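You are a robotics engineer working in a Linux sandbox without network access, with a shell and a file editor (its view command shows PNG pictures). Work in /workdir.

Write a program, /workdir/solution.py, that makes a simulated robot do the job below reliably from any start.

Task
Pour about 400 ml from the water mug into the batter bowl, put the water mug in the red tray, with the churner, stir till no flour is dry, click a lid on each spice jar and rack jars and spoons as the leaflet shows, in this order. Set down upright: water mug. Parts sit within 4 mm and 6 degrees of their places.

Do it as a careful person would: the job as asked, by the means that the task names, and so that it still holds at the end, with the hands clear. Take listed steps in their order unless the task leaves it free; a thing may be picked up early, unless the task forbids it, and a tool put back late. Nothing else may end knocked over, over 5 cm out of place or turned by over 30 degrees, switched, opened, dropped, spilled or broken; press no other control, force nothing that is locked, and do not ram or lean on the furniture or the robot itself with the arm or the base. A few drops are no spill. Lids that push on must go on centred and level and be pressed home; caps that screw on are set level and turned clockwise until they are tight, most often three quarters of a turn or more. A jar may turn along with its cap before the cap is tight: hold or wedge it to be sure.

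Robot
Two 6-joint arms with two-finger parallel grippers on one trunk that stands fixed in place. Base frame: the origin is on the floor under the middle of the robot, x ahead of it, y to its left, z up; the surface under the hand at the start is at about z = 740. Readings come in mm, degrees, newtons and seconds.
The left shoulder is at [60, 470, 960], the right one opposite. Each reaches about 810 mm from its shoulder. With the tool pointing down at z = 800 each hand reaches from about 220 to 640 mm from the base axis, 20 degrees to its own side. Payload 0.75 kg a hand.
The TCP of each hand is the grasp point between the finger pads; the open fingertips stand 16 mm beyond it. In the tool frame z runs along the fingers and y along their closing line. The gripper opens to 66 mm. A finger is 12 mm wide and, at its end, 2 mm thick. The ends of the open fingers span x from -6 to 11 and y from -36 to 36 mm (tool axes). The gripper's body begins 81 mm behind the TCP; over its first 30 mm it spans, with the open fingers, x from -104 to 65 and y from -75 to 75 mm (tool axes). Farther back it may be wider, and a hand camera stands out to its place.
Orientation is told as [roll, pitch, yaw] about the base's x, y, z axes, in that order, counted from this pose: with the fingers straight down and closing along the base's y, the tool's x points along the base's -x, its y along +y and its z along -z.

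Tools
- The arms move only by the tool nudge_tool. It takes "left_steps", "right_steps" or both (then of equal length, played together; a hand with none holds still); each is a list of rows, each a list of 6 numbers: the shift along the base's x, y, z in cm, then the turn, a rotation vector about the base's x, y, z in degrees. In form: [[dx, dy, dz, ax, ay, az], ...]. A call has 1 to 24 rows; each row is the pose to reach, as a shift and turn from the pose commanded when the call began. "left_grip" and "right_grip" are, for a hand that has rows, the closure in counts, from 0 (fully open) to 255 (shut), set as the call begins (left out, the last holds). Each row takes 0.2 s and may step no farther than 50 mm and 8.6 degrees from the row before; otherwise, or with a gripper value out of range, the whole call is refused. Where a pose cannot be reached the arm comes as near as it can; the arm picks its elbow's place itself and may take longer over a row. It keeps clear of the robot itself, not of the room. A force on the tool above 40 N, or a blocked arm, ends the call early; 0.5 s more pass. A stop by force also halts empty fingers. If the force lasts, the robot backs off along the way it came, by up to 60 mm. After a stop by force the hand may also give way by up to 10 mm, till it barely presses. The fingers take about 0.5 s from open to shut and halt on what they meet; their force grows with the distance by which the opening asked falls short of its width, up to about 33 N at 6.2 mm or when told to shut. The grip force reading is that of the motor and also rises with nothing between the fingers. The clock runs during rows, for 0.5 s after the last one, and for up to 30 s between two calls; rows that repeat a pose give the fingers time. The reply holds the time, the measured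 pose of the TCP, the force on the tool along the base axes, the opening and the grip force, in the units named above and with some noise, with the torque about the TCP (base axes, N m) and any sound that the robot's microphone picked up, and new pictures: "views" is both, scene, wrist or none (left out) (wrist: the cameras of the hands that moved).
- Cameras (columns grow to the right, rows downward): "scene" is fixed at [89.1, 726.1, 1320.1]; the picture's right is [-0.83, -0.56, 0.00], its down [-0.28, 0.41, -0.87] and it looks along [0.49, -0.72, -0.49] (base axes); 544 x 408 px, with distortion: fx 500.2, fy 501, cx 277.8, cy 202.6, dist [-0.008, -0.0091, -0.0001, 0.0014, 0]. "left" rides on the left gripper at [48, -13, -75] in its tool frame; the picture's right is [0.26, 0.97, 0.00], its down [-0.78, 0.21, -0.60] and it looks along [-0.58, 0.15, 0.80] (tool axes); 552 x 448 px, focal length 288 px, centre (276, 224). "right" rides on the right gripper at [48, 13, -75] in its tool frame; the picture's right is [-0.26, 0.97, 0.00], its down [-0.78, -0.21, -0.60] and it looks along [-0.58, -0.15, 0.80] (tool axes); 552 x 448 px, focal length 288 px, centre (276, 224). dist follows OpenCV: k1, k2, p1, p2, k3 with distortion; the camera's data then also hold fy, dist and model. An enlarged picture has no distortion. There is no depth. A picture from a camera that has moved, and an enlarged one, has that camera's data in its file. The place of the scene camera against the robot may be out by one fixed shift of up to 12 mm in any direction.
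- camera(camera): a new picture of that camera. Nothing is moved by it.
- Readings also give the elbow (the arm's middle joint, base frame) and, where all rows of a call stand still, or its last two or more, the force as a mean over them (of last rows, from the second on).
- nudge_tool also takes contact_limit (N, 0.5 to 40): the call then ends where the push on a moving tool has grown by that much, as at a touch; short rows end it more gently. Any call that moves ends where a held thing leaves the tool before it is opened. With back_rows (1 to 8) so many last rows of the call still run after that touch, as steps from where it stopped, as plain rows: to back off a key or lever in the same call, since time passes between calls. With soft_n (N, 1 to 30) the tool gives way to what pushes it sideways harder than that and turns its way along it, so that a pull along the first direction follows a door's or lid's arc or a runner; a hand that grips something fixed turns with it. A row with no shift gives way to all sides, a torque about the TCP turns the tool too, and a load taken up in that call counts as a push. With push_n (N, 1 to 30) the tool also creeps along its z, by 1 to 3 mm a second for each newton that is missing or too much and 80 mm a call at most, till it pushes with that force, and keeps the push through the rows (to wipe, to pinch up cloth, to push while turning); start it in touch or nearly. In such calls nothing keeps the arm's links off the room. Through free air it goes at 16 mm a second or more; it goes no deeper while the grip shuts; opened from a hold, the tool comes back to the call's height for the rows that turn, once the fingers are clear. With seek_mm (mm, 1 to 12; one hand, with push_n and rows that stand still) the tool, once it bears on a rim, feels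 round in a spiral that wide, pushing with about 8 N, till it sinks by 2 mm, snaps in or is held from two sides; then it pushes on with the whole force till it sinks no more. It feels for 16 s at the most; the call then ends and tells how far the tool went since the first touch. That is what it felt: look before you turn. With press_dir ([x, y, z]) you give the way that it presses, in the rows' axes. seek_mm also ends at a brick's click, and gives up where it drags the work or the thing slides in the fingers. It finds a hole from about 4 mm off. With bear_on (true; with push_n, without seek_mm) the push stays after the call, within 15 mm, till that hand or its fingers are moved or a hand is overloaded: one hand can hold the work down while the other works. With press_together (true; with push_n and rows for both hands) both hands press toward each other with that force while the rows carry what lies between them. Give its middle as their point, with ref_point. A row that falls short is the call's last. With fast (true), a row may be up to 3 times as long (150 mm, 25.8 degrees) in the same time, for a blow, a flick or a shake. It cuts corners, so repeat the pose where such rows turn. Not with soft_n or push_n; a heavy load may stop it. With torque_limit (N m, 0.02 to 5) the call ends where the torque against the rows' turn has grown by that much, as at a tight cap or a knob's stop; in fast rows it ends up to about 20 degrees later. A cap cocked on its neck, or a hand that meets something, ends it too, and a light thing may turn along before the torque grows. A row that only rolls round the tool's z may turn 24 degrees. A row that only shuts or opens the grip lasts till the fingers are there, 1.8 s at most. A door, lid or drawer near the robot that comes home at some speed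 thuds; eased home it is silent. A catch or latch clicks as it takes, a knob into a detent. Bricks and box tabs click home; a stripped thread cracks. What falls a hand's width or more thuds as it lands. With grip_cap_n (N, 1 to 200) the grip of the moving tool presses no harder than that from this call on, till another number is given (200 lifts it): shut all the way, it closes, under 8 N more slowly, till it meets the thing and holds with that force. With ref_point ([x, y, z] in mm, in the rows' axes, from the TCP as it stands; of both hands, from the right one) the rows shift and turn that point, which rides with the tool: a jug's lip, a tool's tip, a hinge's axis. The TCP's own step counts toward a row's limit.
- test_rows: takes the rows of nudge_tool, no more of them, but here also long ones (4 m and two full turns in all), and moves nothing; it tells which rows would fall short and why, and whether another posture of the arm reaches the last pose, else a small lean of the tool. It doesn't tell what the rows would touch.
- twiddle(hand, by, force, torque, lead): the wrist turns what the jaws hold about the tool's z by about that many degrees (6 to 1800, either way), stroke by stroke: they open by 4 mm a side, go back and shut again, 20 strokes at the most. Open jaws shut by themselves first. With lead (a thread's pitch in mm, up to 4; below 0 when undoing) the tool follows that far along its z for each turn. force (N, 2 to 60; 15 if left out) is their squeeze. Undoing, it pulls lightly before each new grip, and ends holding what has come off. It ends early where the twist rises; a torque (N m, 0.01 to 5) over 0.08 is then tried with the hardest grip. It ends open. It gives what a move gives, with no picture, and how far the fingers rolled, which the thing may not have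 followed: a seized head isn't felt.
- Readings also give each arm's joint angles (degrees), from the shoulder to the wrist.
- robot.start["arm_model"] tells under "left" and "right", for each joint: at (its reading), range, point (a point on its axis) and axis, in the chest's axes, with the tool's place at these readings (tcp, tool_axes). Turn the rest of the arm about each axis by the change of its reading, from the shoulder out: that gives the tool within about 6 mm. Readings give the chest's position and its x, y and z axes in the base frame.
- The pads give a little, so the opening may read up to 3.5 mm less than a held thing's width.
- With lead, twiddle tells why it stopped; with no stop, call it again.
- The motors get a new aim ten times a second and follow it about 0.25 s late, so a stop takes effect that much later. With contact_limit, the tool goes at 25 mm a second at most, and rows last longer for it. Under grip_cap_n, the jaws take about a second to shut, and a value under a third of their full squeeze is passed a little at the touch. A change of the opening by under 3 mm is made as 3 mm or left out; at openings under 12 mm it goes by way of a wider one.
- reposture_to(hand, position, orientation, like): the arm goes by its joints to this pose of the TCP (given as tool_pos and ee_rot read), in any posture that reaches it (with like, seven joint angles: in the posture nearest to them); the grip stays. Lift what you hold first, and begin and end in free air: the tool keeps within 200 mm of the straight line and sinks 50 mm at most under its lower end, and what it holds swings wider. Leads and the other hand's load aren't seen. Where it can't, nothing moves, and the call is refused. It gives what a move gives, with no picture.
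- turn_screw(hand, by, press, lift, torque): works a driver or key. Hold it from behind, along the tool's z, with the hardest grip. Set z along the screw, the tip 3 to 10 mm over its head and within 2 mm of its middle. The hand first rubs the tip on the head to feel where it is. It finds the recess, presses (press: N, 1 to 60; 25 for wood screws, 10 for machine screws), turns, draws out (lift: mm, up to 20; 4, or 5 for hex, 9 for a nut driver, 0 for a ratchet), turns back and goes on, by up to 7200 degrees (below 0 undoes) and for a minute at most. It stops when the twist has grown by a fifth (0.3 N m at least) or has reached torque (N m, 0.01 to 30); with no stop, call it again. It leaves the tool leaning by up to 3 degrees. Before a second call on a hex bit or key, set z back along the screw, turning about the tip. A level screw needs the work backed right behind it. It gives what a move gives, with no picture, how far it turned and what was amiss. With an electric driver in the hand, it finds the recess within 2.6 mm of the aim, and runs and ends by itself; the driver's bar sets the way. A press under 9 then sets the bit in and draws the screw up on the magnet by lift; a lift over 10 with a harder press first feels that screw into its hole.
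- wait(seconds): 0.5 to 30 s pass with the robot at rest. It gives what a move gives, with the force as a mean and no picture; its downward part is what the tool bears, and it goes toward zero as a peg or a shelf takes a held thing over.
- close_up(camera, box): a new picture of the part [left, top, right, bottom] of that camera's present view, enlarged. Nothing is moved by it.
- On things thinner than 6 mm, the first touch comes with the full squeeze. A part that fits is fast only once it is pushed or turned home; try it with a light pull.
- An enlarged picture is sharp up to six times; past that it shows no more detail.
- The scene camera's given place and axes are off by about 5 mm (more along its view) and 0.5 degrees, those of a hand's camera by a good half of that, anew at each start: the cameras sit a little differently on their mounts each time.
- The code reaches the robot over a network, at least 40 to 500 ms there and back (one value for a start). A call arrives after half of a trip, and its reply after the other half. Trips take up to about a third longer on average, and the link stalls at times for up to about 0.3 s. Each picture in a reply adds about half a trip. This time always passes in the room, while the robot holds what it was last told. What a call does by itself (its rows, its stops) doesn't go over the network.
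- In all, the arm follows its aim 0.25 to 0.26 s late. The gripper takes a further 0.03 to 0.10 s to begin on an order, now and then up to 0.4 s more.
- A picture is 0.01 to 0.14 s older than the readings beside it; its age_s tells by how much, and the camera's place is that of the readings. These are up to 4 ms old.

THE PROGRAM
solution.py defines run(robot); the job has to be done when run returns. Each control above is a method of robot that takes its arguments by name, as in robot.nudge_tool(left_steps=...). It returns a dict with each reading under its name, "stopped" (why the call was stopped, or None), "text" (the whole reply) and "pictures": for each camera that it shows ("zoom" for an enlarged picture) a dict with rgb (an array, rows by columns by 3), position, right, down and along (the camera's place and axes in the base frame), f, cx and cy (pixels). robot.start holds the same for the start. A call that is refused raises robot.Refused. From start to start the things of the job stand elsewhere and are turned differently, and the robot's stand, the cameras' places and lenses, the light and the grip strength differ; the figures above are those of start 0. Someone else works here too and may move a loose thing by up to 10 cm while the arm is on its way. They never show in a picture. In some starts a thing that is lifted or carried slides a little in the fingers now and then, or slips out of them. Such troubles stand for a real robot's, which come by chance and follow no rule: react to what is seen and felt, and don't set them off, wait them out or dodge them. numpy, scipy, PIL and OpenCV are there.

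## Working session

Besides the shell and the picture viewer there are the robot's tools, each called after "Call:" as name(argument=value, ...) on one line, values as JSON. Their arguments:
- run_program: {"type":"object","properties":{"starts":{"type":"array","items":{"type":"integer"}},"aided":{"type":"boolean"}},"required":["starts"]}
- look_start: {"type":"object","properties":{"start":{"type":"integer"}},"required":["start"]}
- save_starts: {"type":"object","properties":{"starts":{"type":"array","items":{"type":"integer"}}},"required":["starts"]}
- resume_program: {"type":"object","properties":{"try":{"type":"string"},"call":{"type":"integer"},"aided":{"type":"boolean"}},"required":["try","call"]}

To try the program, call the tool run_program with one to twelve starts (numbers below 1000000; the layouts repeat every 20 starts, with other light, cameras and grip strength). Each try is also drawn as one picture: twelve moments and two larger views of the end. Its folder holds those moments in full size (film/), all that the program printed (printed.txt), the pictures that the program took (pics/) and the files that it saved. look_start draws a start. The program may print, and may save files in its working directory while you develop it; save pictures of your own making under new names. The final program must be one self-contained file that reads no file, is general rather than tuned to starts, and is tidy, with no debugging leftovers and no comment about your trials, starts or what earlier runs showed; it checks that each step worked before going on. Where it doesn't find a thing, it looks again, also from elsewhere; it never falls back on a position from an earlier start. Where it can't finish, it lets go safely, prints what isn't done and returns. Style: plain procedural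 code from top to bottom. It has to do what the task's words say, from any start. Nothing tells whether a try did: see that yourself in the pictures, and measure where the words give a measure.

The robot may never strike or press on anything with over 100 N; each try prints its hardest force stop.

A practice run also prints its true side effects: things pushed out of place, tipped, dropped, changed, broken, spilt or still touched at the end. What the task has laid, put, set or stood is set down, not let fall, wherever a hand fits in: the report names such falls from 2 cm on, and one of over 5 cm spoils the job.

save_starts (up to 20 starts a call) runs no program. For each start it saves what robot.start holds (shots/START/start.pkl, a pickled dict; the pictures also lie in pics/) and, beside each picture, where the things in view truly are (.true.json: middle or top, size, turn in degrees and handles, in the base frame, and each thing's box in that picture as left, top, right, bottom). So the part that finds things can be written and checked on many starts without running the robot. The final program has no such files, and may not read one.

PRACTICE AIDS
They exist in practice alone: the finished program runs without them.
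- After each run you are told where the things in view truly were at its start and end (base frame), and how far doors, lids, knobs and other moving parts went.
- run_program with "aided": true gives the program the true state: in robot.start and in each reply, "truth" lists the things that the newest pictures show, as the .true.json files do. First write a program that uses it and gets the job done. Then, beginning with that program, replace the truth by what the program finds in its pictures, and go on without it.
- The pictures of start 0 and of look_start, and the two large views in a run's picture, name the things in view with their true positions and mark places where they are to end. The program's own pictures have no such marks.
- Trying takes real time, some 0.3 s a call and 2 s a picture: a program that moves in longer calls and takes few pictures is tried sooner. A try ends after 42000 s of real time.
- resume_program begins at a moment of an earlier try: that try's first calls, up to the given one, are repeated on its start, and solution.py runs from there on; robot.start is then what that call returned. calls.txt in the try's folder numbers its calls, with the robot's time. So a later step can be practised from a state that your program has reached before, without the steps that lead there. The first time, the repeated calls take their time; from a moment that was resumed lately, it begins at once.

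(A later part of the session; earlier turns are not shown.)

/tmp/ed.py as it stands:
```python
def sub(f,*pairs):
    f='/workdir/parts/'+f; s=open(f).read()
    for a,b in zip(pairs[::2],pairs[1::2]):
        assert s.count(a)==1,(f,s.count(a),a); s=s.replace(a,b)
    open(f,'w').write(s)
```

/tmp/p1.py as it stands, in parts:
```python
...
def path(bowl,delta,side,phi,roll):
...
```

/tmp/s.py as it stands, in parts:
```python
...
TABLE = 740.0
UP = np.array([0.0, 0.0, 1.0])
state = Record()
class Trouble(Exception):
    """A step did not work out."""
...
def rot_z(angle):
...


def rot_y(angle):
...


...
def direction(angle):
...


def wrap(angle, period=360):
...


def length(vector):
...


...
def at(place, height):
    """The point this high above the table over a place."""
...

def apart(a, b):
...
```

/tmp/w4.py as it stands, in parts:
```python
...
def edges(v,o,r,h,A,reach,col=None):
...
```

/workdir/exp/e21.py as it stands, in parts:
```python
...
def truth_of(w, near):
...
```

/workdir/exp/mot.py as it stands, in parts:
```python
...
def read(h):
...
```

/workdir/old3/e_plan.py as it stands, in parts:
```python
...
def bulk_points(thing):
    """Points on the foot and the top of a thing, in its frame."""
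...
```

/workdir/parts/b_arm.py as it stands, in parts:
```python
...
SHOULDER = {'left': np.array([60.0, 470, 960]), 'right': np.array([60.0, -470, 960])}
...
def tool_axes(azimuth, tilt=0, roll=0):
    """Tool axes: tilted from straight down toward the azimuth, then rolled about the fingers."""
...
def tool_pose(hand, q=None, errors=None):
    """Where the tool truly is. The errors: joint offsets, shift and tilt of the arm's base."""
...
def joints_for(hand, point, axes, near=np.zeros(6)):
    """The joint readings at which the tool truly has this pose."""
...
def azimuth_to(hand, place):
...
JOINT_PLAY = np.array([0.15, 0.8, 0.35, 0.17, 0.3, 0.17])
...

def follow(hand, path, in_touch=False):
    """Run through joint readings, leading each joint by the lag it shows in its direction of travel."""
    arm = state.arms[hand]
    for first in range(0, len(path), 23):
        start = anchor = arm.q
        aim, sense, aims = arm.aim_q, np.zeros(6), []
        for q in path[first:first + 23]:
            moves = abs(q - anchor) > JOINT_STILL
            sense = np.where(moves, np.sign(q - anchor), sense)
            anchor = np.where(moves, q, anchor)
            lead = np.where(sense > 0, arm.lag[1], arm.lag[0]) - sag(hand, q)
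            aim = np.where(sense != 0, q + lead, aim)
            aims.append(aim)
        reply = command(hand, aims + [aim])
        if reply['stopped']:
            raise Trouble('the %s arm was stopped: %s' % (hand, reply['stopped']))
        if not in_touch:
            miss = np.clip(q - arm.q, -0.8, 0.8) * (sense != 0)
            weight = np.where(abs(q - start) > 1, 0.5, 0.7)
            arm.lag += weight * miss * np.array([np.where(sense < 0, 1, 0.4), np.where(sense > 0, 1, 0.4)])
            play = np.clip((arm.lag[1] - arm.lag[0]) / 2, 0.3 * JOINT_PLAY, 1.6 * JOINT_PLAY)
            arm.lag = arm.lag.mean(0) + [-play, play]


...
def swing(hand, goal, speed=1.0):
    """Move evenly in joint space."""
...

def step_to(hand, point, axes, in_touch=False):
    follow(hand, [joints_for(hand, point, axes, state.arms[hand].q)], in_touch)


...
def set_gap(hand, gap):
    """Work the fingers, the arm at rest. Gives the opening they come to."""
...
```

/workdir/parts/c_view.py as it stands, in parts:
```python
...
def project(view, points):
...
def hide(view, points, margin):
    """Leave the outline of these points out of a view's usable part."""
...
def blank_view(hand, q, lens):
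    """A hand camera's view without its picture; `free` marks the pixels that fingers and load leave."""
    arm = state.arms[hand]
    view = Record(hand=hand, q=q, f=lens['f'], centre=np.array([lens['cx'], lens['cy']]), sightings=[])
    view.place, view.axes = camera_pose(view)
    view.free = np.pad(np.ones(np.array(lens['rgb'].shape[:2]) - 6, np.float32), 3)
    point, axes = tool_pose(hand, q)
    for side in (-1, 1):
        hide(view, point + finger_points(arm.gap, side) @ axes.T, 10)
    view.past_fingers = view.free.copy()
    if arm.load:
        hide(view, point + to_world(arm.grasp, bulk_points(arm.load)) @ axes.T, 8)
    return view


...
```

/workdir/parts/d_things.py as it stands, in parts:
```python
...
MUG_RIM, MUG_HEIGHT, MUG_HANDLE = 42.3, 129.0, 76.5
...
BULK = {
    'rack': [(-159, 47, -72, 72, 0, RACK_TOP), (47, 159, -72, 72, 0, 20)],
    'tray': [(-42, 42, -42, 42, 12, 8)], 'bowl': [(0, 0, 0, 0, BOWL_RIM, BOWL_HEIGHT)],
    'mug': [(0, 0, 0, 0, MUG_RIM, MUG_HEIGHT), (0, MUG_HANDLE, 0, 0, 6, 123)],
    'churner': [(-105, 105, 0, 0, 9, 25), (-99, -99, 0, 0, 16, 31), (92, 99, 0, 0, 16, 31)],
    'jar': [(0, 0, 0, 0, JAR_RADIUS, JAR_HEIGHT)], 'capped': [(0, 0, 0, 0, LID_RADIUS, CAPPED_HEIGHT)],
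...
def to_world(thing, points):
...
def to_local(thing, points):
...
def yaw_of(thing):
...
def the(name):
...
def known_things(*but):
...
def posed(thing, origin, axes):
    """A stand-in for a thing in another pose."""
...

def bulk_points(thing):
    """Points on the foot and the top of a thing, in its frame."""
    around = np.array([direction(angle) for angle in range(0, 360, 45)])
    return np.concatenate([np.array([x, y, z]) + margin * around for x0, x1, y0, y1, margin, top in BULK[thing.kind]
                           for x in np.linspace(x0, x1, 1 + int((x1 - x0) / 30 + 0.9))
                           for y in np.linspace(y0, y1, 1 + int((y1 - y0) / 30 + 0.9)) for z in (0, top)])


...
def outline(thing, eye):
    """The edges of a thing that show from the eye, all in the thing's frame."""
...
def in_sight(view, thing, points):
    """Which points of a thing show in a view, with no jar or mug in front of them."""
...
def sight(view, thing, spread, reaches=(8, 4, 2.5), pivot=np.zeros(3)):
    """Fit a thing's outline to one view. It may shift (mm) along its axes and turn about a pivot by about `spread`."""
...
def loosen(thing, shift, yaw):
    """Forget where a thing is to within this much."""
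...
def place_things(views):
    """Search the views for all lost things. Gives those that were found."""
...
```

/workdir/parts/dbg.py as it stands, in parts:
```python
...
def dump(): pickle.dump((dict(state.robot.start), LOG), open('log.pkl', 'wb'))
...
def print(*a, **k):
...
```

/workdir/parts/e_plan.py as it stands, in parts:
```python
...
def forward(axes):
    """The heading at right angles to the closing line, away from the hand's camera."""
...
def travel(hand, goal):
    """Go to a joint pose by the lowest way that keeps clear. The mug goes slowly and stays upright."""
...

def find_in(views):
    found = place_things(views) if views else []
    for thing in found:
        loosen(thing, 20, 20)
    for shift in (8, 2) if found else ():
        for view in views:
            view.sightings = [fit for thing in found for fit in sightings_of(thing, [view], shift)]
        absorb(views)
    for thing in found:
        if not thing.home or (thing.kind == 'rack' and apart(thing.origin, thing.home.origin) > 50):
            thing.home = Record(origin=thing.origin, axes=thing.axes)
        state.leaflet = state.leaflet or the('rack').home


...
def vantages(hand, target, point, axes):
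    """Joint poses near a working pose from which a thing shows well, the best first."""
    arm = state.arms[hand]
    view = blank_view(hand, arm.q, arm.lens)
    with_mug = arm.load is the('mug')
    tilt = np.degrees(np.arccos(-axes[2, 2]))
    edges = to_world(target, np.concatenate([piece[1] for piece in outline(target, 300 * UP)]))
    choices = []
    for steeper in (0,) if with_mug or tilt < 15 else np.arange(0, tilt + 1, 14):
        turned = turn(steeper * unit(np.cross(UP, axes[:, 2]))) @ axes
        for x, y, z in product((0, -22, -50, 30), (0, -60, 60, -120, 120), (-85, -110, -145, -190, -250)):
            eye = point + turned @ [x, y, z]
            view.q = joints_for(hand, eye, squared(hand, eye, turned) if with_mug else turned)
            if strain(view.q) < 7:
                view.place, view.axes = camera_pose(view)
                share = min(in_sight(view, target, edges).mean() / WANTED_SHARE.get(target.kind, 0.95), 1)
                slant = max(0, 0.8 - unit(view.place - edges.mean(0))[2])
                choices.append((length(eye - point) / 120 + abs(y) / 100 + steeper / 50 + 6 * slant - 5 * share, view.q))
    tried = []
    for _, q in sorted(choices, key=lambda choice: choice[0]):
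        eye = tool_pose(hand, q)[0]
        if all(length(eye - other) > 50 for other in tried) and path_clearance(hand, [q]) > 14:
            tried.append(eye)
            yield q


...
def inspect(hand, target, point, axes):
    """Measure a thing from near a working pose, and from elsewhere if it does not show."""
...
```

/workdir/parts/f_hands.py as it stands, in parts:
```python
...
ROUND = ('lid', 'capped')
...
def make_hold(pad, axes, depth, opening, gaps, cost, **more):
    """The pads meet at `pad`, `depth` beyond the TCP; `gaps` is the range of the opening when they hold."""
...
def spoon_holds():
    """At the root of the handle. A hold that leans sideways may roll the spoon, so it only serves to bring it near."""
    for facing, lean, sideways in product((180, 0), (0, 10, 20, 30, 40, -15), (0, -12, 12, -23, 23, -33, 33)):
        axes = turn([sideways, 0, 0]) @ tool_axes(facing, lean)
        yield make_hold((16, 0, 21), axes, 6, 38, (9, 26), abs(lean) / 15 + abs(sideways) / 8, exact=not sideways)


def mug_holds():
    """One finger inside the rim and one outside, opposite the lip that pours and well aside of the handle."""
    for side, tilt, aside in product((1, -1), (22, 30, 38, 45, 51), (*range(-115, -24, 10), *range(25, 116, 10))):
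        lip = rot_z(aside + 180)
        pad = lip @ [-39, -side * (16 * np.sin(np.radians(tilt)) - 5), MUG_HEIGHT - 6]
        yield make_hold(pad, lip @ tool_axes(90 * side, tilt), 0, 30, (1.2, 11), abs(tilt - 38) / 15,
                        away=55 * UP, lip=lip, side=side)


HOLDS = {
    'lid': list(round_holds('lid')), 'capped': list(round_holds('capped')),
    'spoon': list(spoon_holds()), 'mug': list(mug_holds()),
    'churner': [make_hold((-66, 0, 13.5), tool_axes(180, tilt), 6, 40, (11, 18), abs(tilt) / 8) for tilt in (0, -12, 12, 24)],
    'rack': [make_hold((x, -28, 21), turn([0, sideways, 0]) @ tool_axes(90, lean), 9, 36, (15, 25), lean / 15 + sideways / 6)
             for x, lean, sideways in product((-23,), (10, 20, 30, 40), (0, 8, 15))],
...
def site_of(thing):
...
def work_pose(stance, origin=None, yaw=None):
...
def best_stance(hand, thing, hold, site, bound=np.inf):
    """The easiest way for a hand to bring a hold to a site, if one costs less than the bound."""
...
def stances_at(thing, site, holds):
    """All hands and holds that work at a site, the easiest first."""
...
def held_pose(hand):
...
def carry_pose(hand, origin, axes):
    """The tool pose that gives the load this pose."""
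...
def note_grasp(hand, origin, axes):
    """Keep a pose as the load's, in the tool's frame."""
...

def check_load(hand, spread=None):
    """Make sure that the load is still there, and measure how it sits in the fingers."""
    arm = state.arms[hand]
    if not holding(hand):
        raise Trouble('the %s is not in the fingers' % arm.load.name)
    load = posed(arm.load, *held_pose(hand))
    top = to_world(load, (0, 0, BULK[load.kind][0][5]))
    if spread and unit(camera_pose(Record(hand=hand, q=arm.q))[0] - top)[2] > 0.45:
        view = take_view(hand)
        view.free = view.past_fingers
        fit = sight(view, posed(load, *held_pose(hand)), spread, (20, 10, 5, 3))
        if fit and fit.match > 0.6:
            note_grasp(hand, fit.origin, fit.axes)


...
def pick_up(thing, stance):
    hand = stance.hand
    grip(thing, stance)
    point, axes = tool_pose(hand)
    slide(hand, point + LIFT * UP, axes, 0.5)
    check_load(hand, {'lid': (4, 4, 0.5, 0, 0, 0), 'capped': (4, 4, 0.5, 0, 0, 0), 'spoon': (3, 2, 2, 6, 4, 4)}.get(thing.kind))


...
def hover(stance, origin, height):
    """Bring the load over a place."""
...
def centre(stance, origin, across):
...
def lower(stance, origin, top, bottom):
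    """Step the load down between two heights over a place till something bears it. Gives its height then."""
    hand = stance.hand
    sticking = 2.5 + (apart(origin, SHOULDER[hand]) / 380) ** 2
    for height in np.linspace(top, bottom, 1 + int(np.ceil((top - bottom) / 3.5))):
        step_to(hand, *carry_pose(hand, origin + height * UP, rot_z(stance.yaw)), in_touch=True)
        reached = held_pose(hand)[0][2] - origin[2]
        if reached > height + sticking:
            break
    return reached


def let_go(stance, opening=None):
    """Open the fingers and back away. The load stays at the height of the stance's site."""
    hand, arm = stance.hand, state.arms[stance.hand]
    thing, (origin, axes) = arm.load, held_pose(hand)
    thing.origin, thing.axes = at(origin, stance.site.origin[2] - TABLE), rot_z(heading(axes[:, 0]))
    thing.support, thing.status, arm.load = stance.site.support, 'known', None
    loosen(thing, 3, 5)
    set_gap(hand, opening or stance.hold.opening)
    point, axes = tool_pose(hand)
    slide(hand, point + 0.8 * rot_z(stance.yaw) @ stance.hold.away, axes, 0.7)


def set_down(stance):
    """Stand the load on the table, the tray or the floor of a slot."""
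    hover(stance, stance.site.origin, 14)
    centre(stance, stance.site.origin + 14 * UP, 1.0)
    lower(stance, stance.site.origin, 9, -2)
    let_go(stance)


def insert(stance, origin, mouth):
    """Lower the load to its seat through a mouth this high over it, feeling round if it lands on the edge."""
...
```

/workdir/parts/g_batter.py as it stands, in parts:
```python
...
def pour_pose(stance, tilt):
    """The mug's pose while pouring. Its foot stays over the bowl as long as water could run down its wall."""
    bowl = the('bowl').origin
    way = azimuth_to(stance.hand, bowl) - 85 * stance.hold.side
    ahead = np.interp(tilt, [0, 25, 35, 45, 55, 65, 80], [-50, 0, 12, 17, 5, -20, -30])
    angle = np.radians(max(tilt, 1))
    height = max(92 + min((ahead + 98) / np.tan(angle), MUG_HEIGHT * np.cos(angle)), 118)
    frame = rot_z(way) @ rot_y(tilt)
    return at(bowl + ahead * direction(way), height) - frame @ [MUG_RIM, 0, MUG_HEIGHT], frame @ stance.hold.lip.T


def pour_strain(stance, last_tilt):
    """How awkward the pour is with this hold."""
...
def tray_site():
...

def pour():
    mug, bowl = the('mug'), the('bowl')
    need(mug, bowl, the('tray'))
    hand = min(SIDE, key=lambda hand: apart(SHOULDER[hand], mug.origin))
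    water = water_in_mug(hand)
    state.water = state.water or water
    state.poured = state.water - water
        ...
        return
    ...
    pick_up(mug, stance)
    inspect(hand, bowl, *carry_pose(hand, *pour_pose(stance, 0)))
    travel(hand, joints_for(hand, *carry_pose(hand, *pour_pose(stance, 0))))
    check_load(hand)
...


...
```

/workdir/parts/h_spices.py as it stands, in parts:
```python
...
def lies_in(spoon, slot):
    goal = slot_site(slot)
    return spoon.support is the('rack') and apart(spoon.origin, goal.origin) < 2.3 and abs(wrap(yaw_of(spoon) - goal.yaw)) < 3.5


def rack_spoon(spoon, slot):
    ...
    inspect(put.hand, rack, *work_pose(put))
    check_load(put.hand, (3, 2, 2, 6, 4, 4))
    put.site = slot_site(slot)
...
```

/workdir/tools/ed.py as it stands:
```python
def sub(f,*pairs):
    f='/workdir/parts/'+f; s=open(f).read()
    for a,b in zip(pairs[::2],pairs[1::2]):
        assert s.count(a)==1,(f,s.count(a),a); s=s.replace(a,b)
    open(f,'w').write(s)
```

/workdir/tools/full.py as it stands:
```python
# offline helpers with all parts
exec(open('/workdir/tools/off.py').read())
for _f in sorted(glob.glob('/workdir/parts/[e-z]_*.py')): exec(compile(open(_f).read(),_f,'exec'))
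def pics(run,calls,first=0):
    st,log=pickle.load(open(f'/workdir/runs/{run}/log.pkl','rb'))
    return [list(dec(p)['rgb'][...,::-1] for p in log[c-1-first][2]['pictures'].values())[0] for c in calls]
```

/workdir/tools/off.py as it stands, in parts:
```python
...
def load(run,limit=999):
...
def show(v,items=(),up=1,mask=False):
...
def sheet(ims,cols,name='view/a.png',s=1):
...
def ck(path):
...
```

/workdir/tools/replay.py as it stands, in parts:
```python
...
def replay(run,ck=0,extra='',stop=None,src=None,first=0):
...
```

```bash
cd /workdir; cat > /tmp/ds.py <<'E'
import sys; sys.path.insert(0,'/workdir/tools'); from replay import *
s=sys.argv[1]
extra='''
DS=[]; _tv=take_view
def take_view(h):
    v=_tv(h); a=state.arms[h]
    if a.load: DS.append(dict(n=state.robot.n,view=Record(**{k:(x.astype(np.float16) if k in('rgb','colour','free','past_fingers') else x) for k,x in vars(v).items()}),held=held_pose(h),tool=tool_pose(h),hold=a.pick.hold,truth=truth_of('mug',tool_pose(h)[0]),gap=a.gap))
    return v
'''
G=replay('020_start'+s,0,extra); pickle.dump(G['DS'],open('/tmp/ds%s.pkl'%s,'wb')); print(s,len(G['DS']))
E
time (for s in 3 4; do OMP_NUM_THREADS=1 python /tmp/ds.py $s & done; wait; for s in 5 8; do OMP_NUM_THREADS=1 python /tmp/ds.py $s & done; wait)
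```

```text
4 18
3 18
8 18
5 18
real	1m27.965s
user	2m45.431s
sys	0m5.100s
```

```bash
cd /workdir; cat > /tmp/v1.py <<'E'
exec(open('/workdir/tools/full.py').read())
DS=[]
for s in (3,4,5,8):
    for d in pickle.load(open(f'/tmp/ds{s}.pkl','rb')):
        v=d['view']
        for k in ('rgb','colour','free','past_fingers'): setattr(v,k,getattr(v,k).astype(np.float32))
        v.free=v.past_fingers; d['s']=s; DS.append(d)
ck('020_start4/ck_'+sorted([f.split('_')[-1][:-4] for f in glob.glob('runs/020_start4/ck_*')],key=int)[1])
for t in state.things: t.status='lost'
mug=the('mug')
E
cat > /tmp/v2.py <<'E'
exec(open('/tmp/v1.py').read())
ims=[]
for s,n in ((4,358),(4,204),(3,346),(4,254)):
    d=min([d for d in DS if d['s']==s],key=lambda d:abs(d['n']-n)); v=d['view']; m=posed(mug,*d['held']); print(d['n'],d['truth']['tilt'])
    ims.append(show(v,[(project(v,to_world(m,outline(m,UP*300)[0][1])),(0,0,255),1.2)]))
for s in (3,4):
    d=[d for d in DS if d['s']==s and d['truth']['tilt']<=3][0]; v=d['view']; m=posed(mug,*d['held']); print(d['n'],d['truth']['tilt'])
    ims.append(show(v,[(project(v,to_world(m,outline(m,UP*300)[0][1])),(0,0,255),1.2)]))
sheet(ims,3,s=.85)
E
python /tmp/v2.py
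```

```text
358 13
204 9
346 12
254 8
68 3
65 2
```

View /workdir/view/a.png

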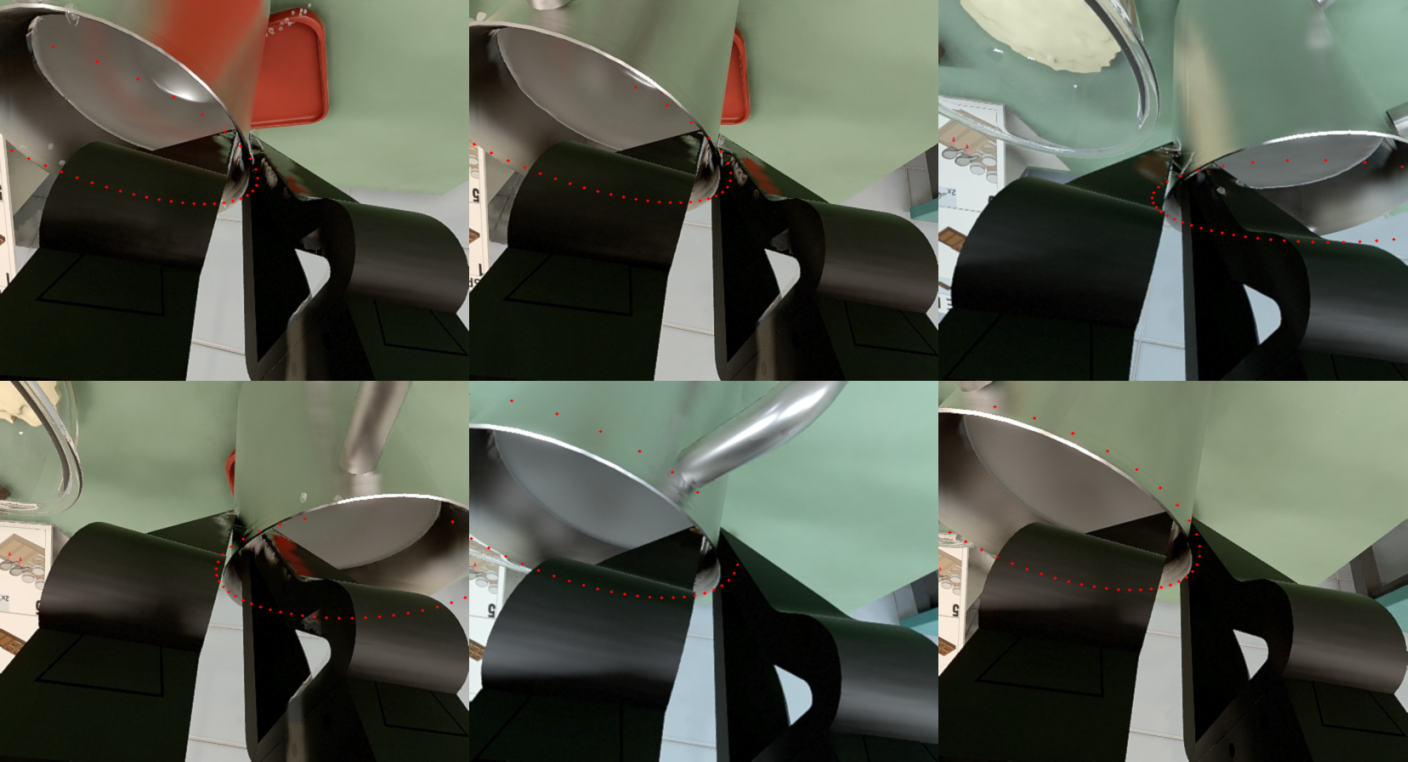

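```bash
cd /workdir; python - <<'E'
import numpy as np
A=np.load('/tmp/A.npy'); np.set_printoptions(suppress=True,linewidth=200,precision=1)
R=[]
for p,r in zip(A,A[1:]):
    if p[0]==r[0] and r[13]>755:
        tw=(r[15]-p[16]+180)%360-180; err=(r[14]-p[16]+180)%360-180
        R.append((r[2],r[4],r[6],tw*r[6],r[10],(r[20]+err),r[7],r[5],err))
R=np.array(R)
for k in sorted({(a,b) for a,b in R[:,:2]}):
    for sd in (1,-1):
        m=(R[:,0]==k[0])&(R[:,1]==k[1])&(R[:,2]==sd); o=np.argsort(R[m,3]); print(k,sd,' '.join('%d/%d'%(a,b) for a,b in R[m][o][:,3:5]))
# facets
X=np.c_[np.ones(len(R)),R[:,0],R[:,1],R[:,2]]; res=R[:,3]-X@np.linalg.lstsq(X,R[:,3],rcond=None)[0]; print(np.linalg.lstsq(X,R[:,3],rcond=None)[0],res.std(),'yaw err',R[:,8].mean(),R[:,8].std())
for n in (8,10,12,14,16,18,20,24,32):
    out=[]
    for sd in (1,-1):
        m=R[:,2]==sd; a=np.radians(R[m,5]+sd*R[m,1]*-1.47)*n; out.append(abs(np.mean(res[m]*np.exp(1j*a)))*2)
    print(n,np.round(out,1),end='; ')
E
```

```text
(np.float64(18.0), np.float64(0.0)) 1 -2/4 -1/3 0/3 1/4 2/4
(np.float64(18.0), np.float64(0.0)) -1 -3/9 -1/4 0/4 2/4 3/4 3/4 4/3 7/3
(np.float64(24.0), np.float64(0.0)) 1 3/3 16/2
(np.float64(24.0), np.float64(0.0)) -1 -2/4 0/3 0/3 1/4 2/3 2/4 3/5 4/3 4/3 4/4 7/4 10/4
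(np.float64(24.0), np.float64(4.0)) 1 7/3 10/3 11/4 14/6 21/12
(np.float64(24.0), np.float64(4.0)) -1 2/2 2/4 3/3 8/5 8/4 9/5 11/6 13/5
(np.float64(30.0), np.float64(-3.0)) 1 -1/3 -1/4 0/3 0/3 2/3 5/3
(np.float64(30.0), np.float64(-3.0)) -1 -7/5 -2/2 0/5 0/3 0/4 2/3 5/3 6/9
(np.float64(30.0), np.float64(0.0)) 1 3/3 5/3 10/2 10/4 11/6
(np.float64(30.0), np.float64(0.0)) -1 -2/5 0/5 2/4 3/4 3/3 6/8 7/3
(np.float64(30.0), np.float64(3.0)) 1 10/3 10/4 11/10 15/7
(np.float64(30.0), np.float64(3.0)) -1 0/5 3/3 9/3 10/4 13/5 13/10
(np.float64(30.0), np.float64(6.0)) 1 10/3 10/3 13/3 18/4 20/4
(np.float64(30.0), np.float64(6.0)) -1 -7/5 -2/6 11/4 13/2 14/4 14/3 15/2 22/4
(np.float64(36.0), np.float64(0.0)) 1 7/3 13/6 13/11 13/13 15/9 20/8
(np.float64(36.0), np.float64(0.0)) -1 -1/5 6/3 9/3 9/4 10/3 15/5
(np.float64(36.0), np.float64(4.0)) 1 12/2 14/3 14/2 14/4 16/10
(np.float64(36.0), np.float64(4.0)) -1 -1/7 3/7 7/4 11/3 14/2 15/12 16/2
[-4.2  0.3  1.2  1.7] 4.724002081867143 yaw err 0.4575221238938062 5.029185709871705
8 [1.5 2.6]; 10 [1.1 2.3]; 12 [2.4 1.8]; 14 [3.1 2.8]; 16 [2.8 0.9]; 18 [2.5 1.4]; 20 [2.2 1.2]; 24 [0.9 0.7]; 32 [0.9 1. ]; 
```

```bash
cd /workdir
for s in 3 4 7; do grep -a 'SPOON\|!!!' runs/019_start$s/dbg.txt | sed 's/  */ /g; s/\.0\b//g; s/\[ /[/g' | cut -c1-190 | head -14; echo; done
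```

```text
[229] SPOON fast -2 r tilt0 sw58 c0.3 r560 z -1 gap 17.2 yaw [-109, -110, -110, -110, -110] tilt [1, 3, 3] move [-0.3 0.9] [-0.1 0.6 0.8 0.4 -0.9 -2.1]
[254] SPOON steps -2 r tilt0 sw57 c0.2 r561 z -1.1 gap 18.2 yaw [-110, -110, -110, -110, -110] tilt [2, 3, 1] move [-1.3 0.6] [-0.2 1. 0.9 0.4 -1.5 -1. ]
[281] SPOON cap -2 r tilt0 sw57 c0.2 r562 z -0.2 gap 17.2 yaw [-110, -109, -109, -110, -110] tilt [1, 2, 1] move [-1.9 -0.7] [0.3 0.8 0.7 0.3 -1.1 -0.4]
[300] SPOON fast 2 r tilt0 sw57 c0.3 r562 z 3.3 gap 17.2 yaw [-110, -109, -109, -109, -108] tilt [2, 2, 2] move [-1.6 1.5] [-0.2 0.8 0.2 0.1 -0.6 -0.8]
[322] SPOON steps 1 r tilt0 sw58 c0.3 r565 z 0.9 gap 17.8 yaw [-108, -108, -107, -108, -108] tilt [1, 1, 1] move [-1. -0.3] [0.1 1.2 1. 0.5 -1.6 -0.5]
[348] SPOON steps -5 r tilt0 sw59 c0.3 r565 z -1.7 gap 17.8 yaw [-108, -108, -108, -108, -108] tilt [2, 5, 1] move [-1.9 2.5] [0.4 1.3 0.6 0.3 -1.5 -1.1]
[371] SPOON fast -2 r tilt0 sw59 c0.3 r568 z -0.6 gap 17.8 yaw [-108, -109, -109, -108, -108] tilt [1, 1, 1] move [-1.6 1.6] [-0.1 1. 0.1 0.1 -0.9 -2.3]
[394] SPOON steps -2 r tilt0 sw58 c0.3 r570 z -0.4 gap 18.2 yaw [-108, -108, -108, -108, -108] tilt [1, 1, 1] move [-0.6 1.9] [0.4 0.6 0. 0.1 -0.3 -0.1]
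[427] SPOON cap -2 r tilt0 sw58 c0.3 r573 z -0.2 gap 17.5 yaw [-108, -109, -109, -109, -109] tilt [0, 1, 1] move [-0.6 1.9] [0.1 0.9 -0.3 0.4 -1.3 -2.2]
[447] SPOON fast 2 r tilt0 sw58 c0.3 r575 z 2.2 gap 17.2 yaw [-109, -109, -109, -109, -109] tilt [1, 1, 1] move [-1.9 -0.7] [0.1 1. 0.9 0.4 -1. -0.3]
[478] SPOON steps 1 r tilt0 sw57 c0.2 r574 z 3.2 gap 18.2 yaw [-109, -109, -109, -109, -109] tilt [2, 2, 1] move [-1.6 1.6] [0.3 1. 0.5 0.2 -0.9 -1.4]
[503] SPOON steps -5 r tilt0 sw56 c0.2 r577 z -0.4 gap 17.2 yaw [-109, -108, -108, -108, -108] tilt [2, 2, 1] move [-1.3 0.6] [0.4 0.5 0.6 0.1 -0.4 0.1]


[238] SPOON fast -2 r tilt10 sw-12 c0 r591 z -0.7 gap 21.6 yaw [-16, -17, -16, -16, -17] tilt [1, 5, 5] move [-1.2 0.7] [-0.6 0.1 -2.5 1.5 -2. 0.5]
[266] SPOON steps -2 r tilt10 sw-13 c0 r589 z -1.7 gap 21.6 yaw [-17, -16, -16, -16, -16] tilt [1, 1, 1] move [1. 0.3] [0.2 0.6 -0.6 1.7 -1.7 1.2]
[292] SPOON cap -2 r tilt10 sw-13 c0 r590 z 0.1 gap 22.2 yaw [-16, -17, -17, -17, -17] tilt [2, 2, 1] move [-0.3 1. ] [-1.1 0.1 -2.4 1.8 -2. -0.5]
[314] SPOON fast 2 r tilt10 sw-13 c0 r591 z 9.6 gap 21.6 yaw [-17, -15, -15, -15, -14] tilt [2, 2, 2] move [6.1 4. ] [1.1 0.6 -1.8 0.9 -1.5 2.7]
[338] SPOON steps 1 r tilt20 sw-10 c0 r597 z 0.2 gap 22.2 yaw [-14, -13, -14, -14, -14] tilt [1, 1, 1] move [0.2 -1. ] [1.6 0.4 -1.4 1.5 -1.7 1.2]
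[349] !!! While trying to spoon: the spoon 1 is not where it was.
[382] SPOON fast -2 r tilt0 sw42 c0.1 r422 z -0.2 gap 17.2 yaw [-145, -146, -146, -146, -146] tilt [1, 1, 1] move [-2.5 1.7] [-0.2 -1. -0.3 0.1 -1.1 -2.4]
[407] SPOON steps -2 r tilt0 sw41 c0.1 r425 z -0.1 gap 17.2 yaw [-146, -148, -147, -147, -147] tilt [2, 3, 1] move [-3. 0.8] [0.2 -1.3 -0.4 0.1 0.5 -2.8]
[432] SPOON cap -2 r tilt0 sw40 c0.1 r428 z -0.3 gap 17.4 yaw [-147, -147, -147, -147, -147] tilt [1, 1, 1] move [-2.2 0.3] [-0. -0.8 0.1 0.2 -1.1 -1.5]
[455] SPOON fast 2 r tilt0 sw39 c0.1 r430 z 3 gap 17.4 yaw [-147, -145, -145, -145, -147] tilt [5, 5, 5] move [-0.5 -0.8] [0.2 -0.8 1.2 0.4 0. 0.2]
[481] SPOON steps 1 r tilt0 sw39 c0.1 r430 z -0.3 gap 17.8 yaw [-147, -147, -147, -147, -147] tilt [0, 0, 1] move [0.8 -0.5] [0.3 -0.9 0.7 0.4 -1.3 -1.6]
[508] SPOON steps -5 r tilt0 sw39 c0.1 r430 z -2.1 gap 17.8 yaw [-147, -147, -146, -147, -147] tilt [1, 4, 1] move [-3.6 -0. ] [-0.1 -0.8 1.4 0.4 -1.6 -0.5]
```

```bash
cd /workdir; cp -r parts old5; python - <<'E'
exec(open('tools/ed.py').read())
sub('b_arm.py',
'''def follow(hand, path, in_touch=False):
    """Run through joint readings, leading each joint by the lag it shows in its direction of travel."""''',
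'''def follow(hand, path, in_touch=False, since=None):
    """Run through joint readings, leading each joint by the lag it shows in its direction of travel.

    That direction is judged from the present readings, or from `since` where a move is made in steps.
    """''',
"start = anchor = arm.q\n","start = anchor = arm.q if since is None else since\n",
"0.3 * JOINT_PLAY, 1.6","0.6 * JOINT_PLAY, 1.6",
'''def step_to(hand, point, axes, in_touch=False):
    follow(hand, [joints_for(hand, point, axes, state.arms[hand].q)], in_touch)''',
'''def step_to(hand, point, axes, in_touch=False, since=None):
    follow(hand, [joints_for(hand, point, axes, state.arms[hand].q)], in_touch, since)''')
sub('e_plan.py',
"(0, -60, 60, -120, 120), (-85","(0, -60, 60, -120, 120, -170, 170), (-85",
'''    found = place_things(views) if views else []
    for thing in found:
        loosen(thing, 20, 20)
''','''    before = [posed(thing, thing.origin, thing.axes) for thing in state.things]
    found = place_things(views) if views else []
    for thing in found:
        loosen(thing, 20, 20)
        move_contents(thing, before[thing.number])
''',
'''def find_in(views):''','''def move_contents(support, before):
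    """What stands in the rack or the tray has gone along with it."""
    for thing in known_things():
        if thing.support is support:
            thing.origin, thing.axes = to_world(support, to_local(before, thing.origin)), support.axes @ before.axes.T @ thing.axes
            loosen(thing, 3, 3)


def find_in(views):''')
sub('f_hands.py',
"make_hold((16, 0, 21), axes, 6, 38, (9, 26), abs(lean) / 15 + abs(sideways) / 8, exact=not sideways)",
"make_hold((16, 0, 21) if facing else (22, 0, 22.5), axes, 6, 38, (9, 26), abs(lean) / 15 + abs(sideways) / 8,\n                        exact=not sideways)",
'''(22, 30, 38, 45, 51), (*range''','''(14, 20, 26, 31, 36, 42, 50), (*range''',
'''        pad = lip @ [-39, -side * (16 * np.sin(np.radians(tilt)) - 5), MUG_HEIGHT - 6]
        yield make_hold(pad, lip @ tool_axes(90 * side, tilt), 0, 30, (1.2, 11), abs(tilt - 38) / 15,
                        away=55 * UP, lip=lip, side=side)''',
'''        yield make_hold(lip @ [-38, 0, MUG_HEIGHT - 6.5], lip @ tool_axes(90 * side, tilt), 0, 30, (1.2, 11), (tilt / 18) ** 2,
                        away=55 * UP, lip=lip, side=side)''',
'''def check_load(hand, spread=None):
    """Make sure that the load is still there, and measure how it sits in the fingers."""''',
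'''def check_load(hand, spread=None, noise=0):
    """Make sure that the load is still there, and measure how it sits in the fingers if that is more than noise."""''',
'''        fit = sight(view, posed(load, *held_pose(hand)), spread, (20, 10, 5, 3))
        if fit and fit.match > 0.6:
            note_grasp''','''        load, corners = posed(load, *held_pose(hand)), bulk_points(load)
        fit = sight(view, load, spread, (20, 10, 5, 3), arm.pick.hold.point)
        if fit and fit.match > 0.6 and length((to_world(fit, corners) - to_world(load, corners))[:, :2]).max() > noise:
            note_grasp''',
'''    check_load(hand, {'lid': (4, 4, 0.5, 0, 0, 0), 'capped': (4, 4, 0.5, 0, 0, 0), 'spoon': (3, 2, 2, 6, 4, 4)}.get(thing.kind))''',
'''    check_load(hand, (4, 4, 0.5, 0, 0, 0) if thing.kind in ROUND else None)''',
'''    hand = stance.hand
    sticking =''','''    hand, since = stance.hand, state.arms[stance.hand].q
    sticking =''',
"rot_z(stance.yaw)), in_touch=True)\n        reached","rot_z(stance.yaw)), True, since)\n        reached",
'''    loosen(thing, 3, 5)
    set_gap(hand, opening''','''    loosen(thing, 3, 5)
    if thing.kind == 'mug':
        set_gap(hand, arm.gap + 6)
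    set_gap(hand, opening''',
'''    hover(stance, stance.site.origin, 14)
    centre(stance, stance.site.origin + 14 * UP, 1.0)
    lower(stance, stance.site.origin, 9, -2)
    let_go(stance)''','''    origin = stance.site.origin
    hover(stance, origin, 16)
    for _ in range(3):
        centre(stance, origin + 14 * UP, 1.0)
        if lower(stance, origin, 9, -1) < 6 and apart(held_pose(stance.hand)[0], origin) < 2:
            break
    let_go(stance)''')
sub('h_spices.py',"check_load(put.hand, (3, 2, 2, 6, 4, 4))","check_load(put.hand, (3, 1, 2, 1, 4, 3), 4)",
"< 2.3 and abs(wrap(yaw_of(spoon) - goal.yaw)) < 3.5","< 2.6 and abs(wrap(yaw_of(spoon) - goal.yaw)) < 4")
sub('g_batter.py',
'''    bowl = the('bowl').origin
    way = azimuth_to(stance.hand, bowl) - 85 * stance.hold.side
''','''    outward = azimuth_to(stance.hand, the('bowl').origin)
    middle, way = the('bowl').origin - stance.nearer * direction(outward), outward - 85 * stance.hold.side
''',
'''    frame = rot_z(way) @ rot_y(tilt)
    return at(bowl + ahead''','''    height += np.interp(tilt, [0, 25, 60, 80], [35, 11, 5, 0])
    frame = rot_z(way) @ rot_y(tilt)
    return at(middle + ahead''',
'''def pour():
''','''def mug_stance():
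    """The hold that serves best to take the mug, to pour and to reach the tray. `nearer` is off the bowl's middle."""
    mug, choices = the('mug'), []
    for pick in stances_at(mug, site_of(mug), HOLDS['mug']):
        swerve = abs(wrap(forward(work_pose(pick)[1]) - azimuth_to(pick.hand, mug.origin)))
        if swerve < 30:
            put = best_stance(pick.hand, mug, pick.hold, tray_site())
            cost = pick.cost + pick.hold.cost + swerve / 10 + (put.cost if put else 20)
            for nearer in (0, 12, 24):
                stance = Record(**vars(pick), nearer=nearer)
                choices.append((cost + nearer / 14 + pour_strain(stance, 88), stance))
    cost, stance = min(choices, key=lambda choice: choice[0], default=(np.inf, None))
    if cost == np.inf:
        raise Trouble('no hold of the mug reaches over the bowl')
    return stance


def pour():
''')
s=open('parts/g_batter.py').read()
a=s.index("    choices = []\n    for stance in stances_at(mug"); b=s.index("    travel(hand, joints_for(hand, *carry_pose(hand, *pour_pose(stance, 0))))")
s=s[:a]+'''    stance = mug_stance()
    hand = stance.hand
    pick_up(mug, stance)
    inspect(hand, bowl, at(bowl.origin, 165), carry_pose(hand, *pour_pose(stance, 0))[1])
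'''+s[b:]
open('parts/g_batter.py','w').write(s)
E
cat > /tmp/t1.py <<'E'
exec(open('/workdir/tools/full.py').read())
for run in ['020_start%d'%s for s in (1,2,3,4,5,7,8,9)]+['018_start20']:
    fs=sorted([int(f.split('_')[-1][:-4]) for f in glob.glob('runs/%s/ck_*'%run)]); ck(run+'/ck_%d'%fs[1]); t0=time.time()
    mug,bowl,tray=the('mug'),the('bowl'),the('tray')
    try: s=mug_stance()
    except Trouble as e: print(run,e); continue
    t1=time.time(); arm=state.arms[s.hand]; arm.q=joints_for(s.hand,*work_pose(s)); arm.load=mug; mug.status='held'; arm.gap=4.5; arm.pick=s; note_grasp(s.hand,mug.origin,mug.axes)
    put=best_stance(s.hand,mug,s.hold,tray_site())
    out=[]
    for tg,p,a in ((bowl,at(bowl.origin,165),carry_pose(s.hand,*pour_pose(s,0))[1]),(tray,*work_pose(put or s))):
        for q in islice(vantages(s.hand,tg,p,a),2):
            v=blank_view(s.hand,q,arm.lens); e=to_world(tg,np.concatenate([x[1] for x in outline(tg,300*UP)])); out.append('%.2f d%d z%d'%(in_sight(v,tg,e).mean(),length(v.place-tg.origin),tool_pose(s.hand,q)[0][2]-TABLE))
    print(run,'tilt %d side %d nearer %d'%(np.degrees(np.arccos(-s.hold.axes[2,2]))+.5,s.hold.side,s.nearer),'cost %.1f put %s pour %.1f'%(s.cost,put and '%.1f'%put.cost,pour_strain(s,88)),'r %d %d'%(apart(bowl.origin,SHOULDER['left']),apart(tray.origin,SHOULDER['left'])),out,'%.1f %.1f'%(t1-t0,time.time()-t1))
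E
python /tmp/t1.py
```

```text
020_start1 tilt 31 side -1 nearer 12 cost 0.0 put 0.0 pour 0.3 r 662 607 ['0.23 d302 z222', '0.30 d302 z222', '0.14 d268 z184', '0.00 d276 z200'] 1.4 0.1
020_start2 tilt 50 side 1 nearer 0 cost 0.7 put 1.4 pour 0.0 r 705 629 ['0.20 d280 z236', '0.30 d286 z236', '0.57 d309 z197', '0.57 d411 z265'] 1.2 0.1
020_start3 tilt 36 side 1 nearer 0 cost 0.7 put 1.3 pour 0.0 r 637 707 ['0.00 d295 z233', '0.00 d307 z263', '0.00 d266 z196', '0.00 d275 z225'] 1.3 0.2
020_start4 tilt 26 side 1 nearer 0 cost 0.0 put 0.0 pour 0.0 r 617 632 ['0.30 d309 z228', '0.43 d315 z228', '0.75 d347 z244', '0.75 d449 z339'] 1.6 0.1
020_start5 tilt 36 side 1 nearer 24 cost 0.1 put 0.0 pour 0.0 r 685 685 ['0.00 d291 z233', '0.00 d304 z263', '0.00 d258 z196', '0.00 d268 z225'] 1.3 0.1
020_start7 tilt 31 side 1 nearer 0 cost 0.1 put 0.0 pour 0.8 r 657 658 ['0.23 d299 z222', '0.33 d304 z222', '0.64 d386 z274', '0.46 d333 z236'] 1.0 0.1
020_start8 tilt 31 side -1 nearer 0 cost 0.0 put 0.1 pour 0.0 r 630 677 ['0.20 d297 z222', '0.20 d357 z273', '0.18 d261 z184', '0.04 d271 z184'] 1.2 0.1
020_start9 tilt 31 side 1 nearer 0 cost 0.1 put 1.0 pour 0.0 r 630 683 ['0.00 d299 z237', '0.13 d302 z222', '0.00 d268 z200', '0.00 d277 z226'] 1.6 0.1
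018_start20 tilt 42 side 1 nearer 12 cost 1.3 put 0.4 pour 0.0 r 694 711 ['0.00 d298 z242', '0.07 d303 z242', '0.00 d265 z190', '0.00 d276 z224'] 0.9 0.2
```

```bash
cd /workdir; python - <<'E'
exec(open('tools/ed.py').read())
sub('c_view.py','''    if arm.load:
        hide(view, point + to_world(arm.grasp, bulk_points(arm.load)) @ axes.T, 8)
''','''    for part in BULK[arm.load.kind] if arm.load else ():
        hide(view, point + to_world(arm.grasp, part_points(*part)) @ axes.T, 8)
''')
sub('d_things.py','''def bulk_points(thing):
    """Points on the foot and the top of a thing, in its frame."""
    around = np.array([direction(angle) for angle in range(0, 360, 45)])
    return np.concatenate([np.array([x, y, z]) + margin * around for x0, x1, y0, y1, margin, top in BULK[thing.kind]
                           for x in np.linspace(x0, x1, 1 + int((x1 - x0) / 30 + 0.9))
                           for y in np.linspace(y0, y1, 1 + int((y1 - y0) / 30 + 0.9)) for z in (0, top)])
''','''def part_points(x0, x1, y0, y1, margin, top):
    around = np.array([direction(angle) for angle in range(0, 360, 45)])
    return np.concatenate([np.array([x, y, z]) + margin * around for x in np.linspace(x0, x1, 1 + int((x1 - x0) / 30 + 0.9))
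                           for y in np.linspace(y0, y1, 1 + int((y1 - y0) / 30 + 0.9)) for z in (0, top)])


def bulk_points(thing):
    """Points on the foot and the top of a thing, in its frame."""
    return np.concatenate([part_points(*part) for part in BULK[thing.kind]])
''')
sub('e_plan.py','''    choices = []
    for steeper''','''    shifts = list(product((0, -22, -50, 30), (0, -60, 60, -120, 120), (-85, -110, -145, -190, -250)))
    if with_mug:
        point, shifts = edges.mean(0), list(product((0, 40, 80, 120), range(-240, 241, 40), (-220, -280, -340)))
    choices = []
    for steeper''',
"product((0, -22, -50, 30), (0, -60, 60, -120, 120, -170, 170), (-85, -110, -145, -190, -250)):","shifts:",
"choices.append((length(eye - point) / 120 + abs(y) / 100 + steeper / 50 + 6 * slant - 5 * share, view.q))",
"way = length(eye - point) / 120 + abs(y) / 100 + steeper / 50\n                choices.append((way * (0.3 if with_mug else 1) + 6 * slant - 5 * share, view.q))")
sub('g_batter.py',"inspect(hand, bowl, at(bowl.origin, 165), carry_pose(hand, *pour_pose(stance, 0))[1])","inspect(hand, bowl, *carry_pose(hand, *pour_pose(stance, 0)))")
E
sed -i "s/v=blank_view(s.hand,q,arm.lens);/v=blank_view(s.hand,q,arm.lens); ims.append(v);/; s/^for run in/ims=[]\nfor run in/; s/'%.2f d%d z%d'%(/'%.2f el%d d%d z%d'%(/; s/mean(),length(v.place-tg.origin)/mean(),57.3*np.arcsin(unit(v.place-e.mean(0))[2]),length(v.place-tg.origin)/" /tmp/t1.py; cat >> /tmp/t1.py <<'E'
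sheet([cv2.cvtColor((v.free*200+v.past_fingers*55).astype(np.uint8),cv2.COLOR_GRAY2BGR) for v in ims[::4]],5,s=.35)
E
python /tmp/t1.py
```

```text
020_start1 tilt 31 side -1 nearer 12 cost 0.0 put 0.0 pour 0.3 r 662 607 ['0.83 el39 d432 z279', '1.00 el37 d498 z310', '0.75 el45 d366 z225', '0.82 el43 d309 z173'] 1.5 0.2
020_start2 tilt 50 side 1 nearer 0 cost 0.7 put 1.4 pour 0.0 r 705 629 ['0.87 el31 d409 z260', '0.97 el32 d467 z299', '1.00 el31 d366 z185', '1.00 el32 d424 z224'] 1.3 0.2
020_start3 tilt 36 side 1 nearer 0 cost 0.7 put 1.3 pour 0.0 r 637 707 ['0.60 el27 d444 z236', '0.43 el28 d380 z211', '0.14 el45 d362 z232', '0.21 el41 d429 z257'] 1.3 0.2
020_start4 tilt 26 side 1 nearer 0 cost 0.0 put 0.0 pour 0.0 r 617 632 ['1.00 el50 d502 z369', '1.00 el47 d444 z315', '0.93 el54 d373 z257', '0.89 el55 d431 z311'] 1.7 0.2
020_start5 tilt 36 side 1 nearer 24 cost 0.1 put 0.0 pour 0.0 r 685 685 ['1.00 el31 d496 z285', '0.77 el32 d433 z260', '0.75 el34 d326 z160', '0.75 el36 d391 z209'] 1.3 0.1
020_start7 tilt 31 side 1 nearer 0 cost 0.1 put 0.0 pour 0.8 r 657 658 ['0.83 el45 d493 z351', '0.80 el42 d435 z300', '0.75 el49 d365 z246', '0.75 el51 d424 z297'] 1.0 0.1
020_start8 tilt 31 side -1 nearer 0 cost 0.0 put 0.1 pour 0.0 r 630 677 ['1.00 el37 d492 z310', '0.93 el33 d435 z259', '0.71 el48 d415 z276', '0.68 el46 d357 z225'] 1.1 0.2
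020_start9 tilt 31 side 1 nearer 0 cost 0.1 put 1.0 pour 0.0 r 630 683 ['0.93 el32 d446 z259', '0.73 el36 d502 z310', '0.82 el37 d442 z235', '0.93 el34 d387 z184'] 1.8 0.2
018_start20 tilt 42 side 1 nearer 12 cost 1.3 put 0.4 pour 0.0 r 694 711 ['0.73 el22 d442 z208', '0.60 el25 d498 z253', '0.54 el26 d446 z178', '0.32 el35 d436 z231'] 0.9 0.2
```

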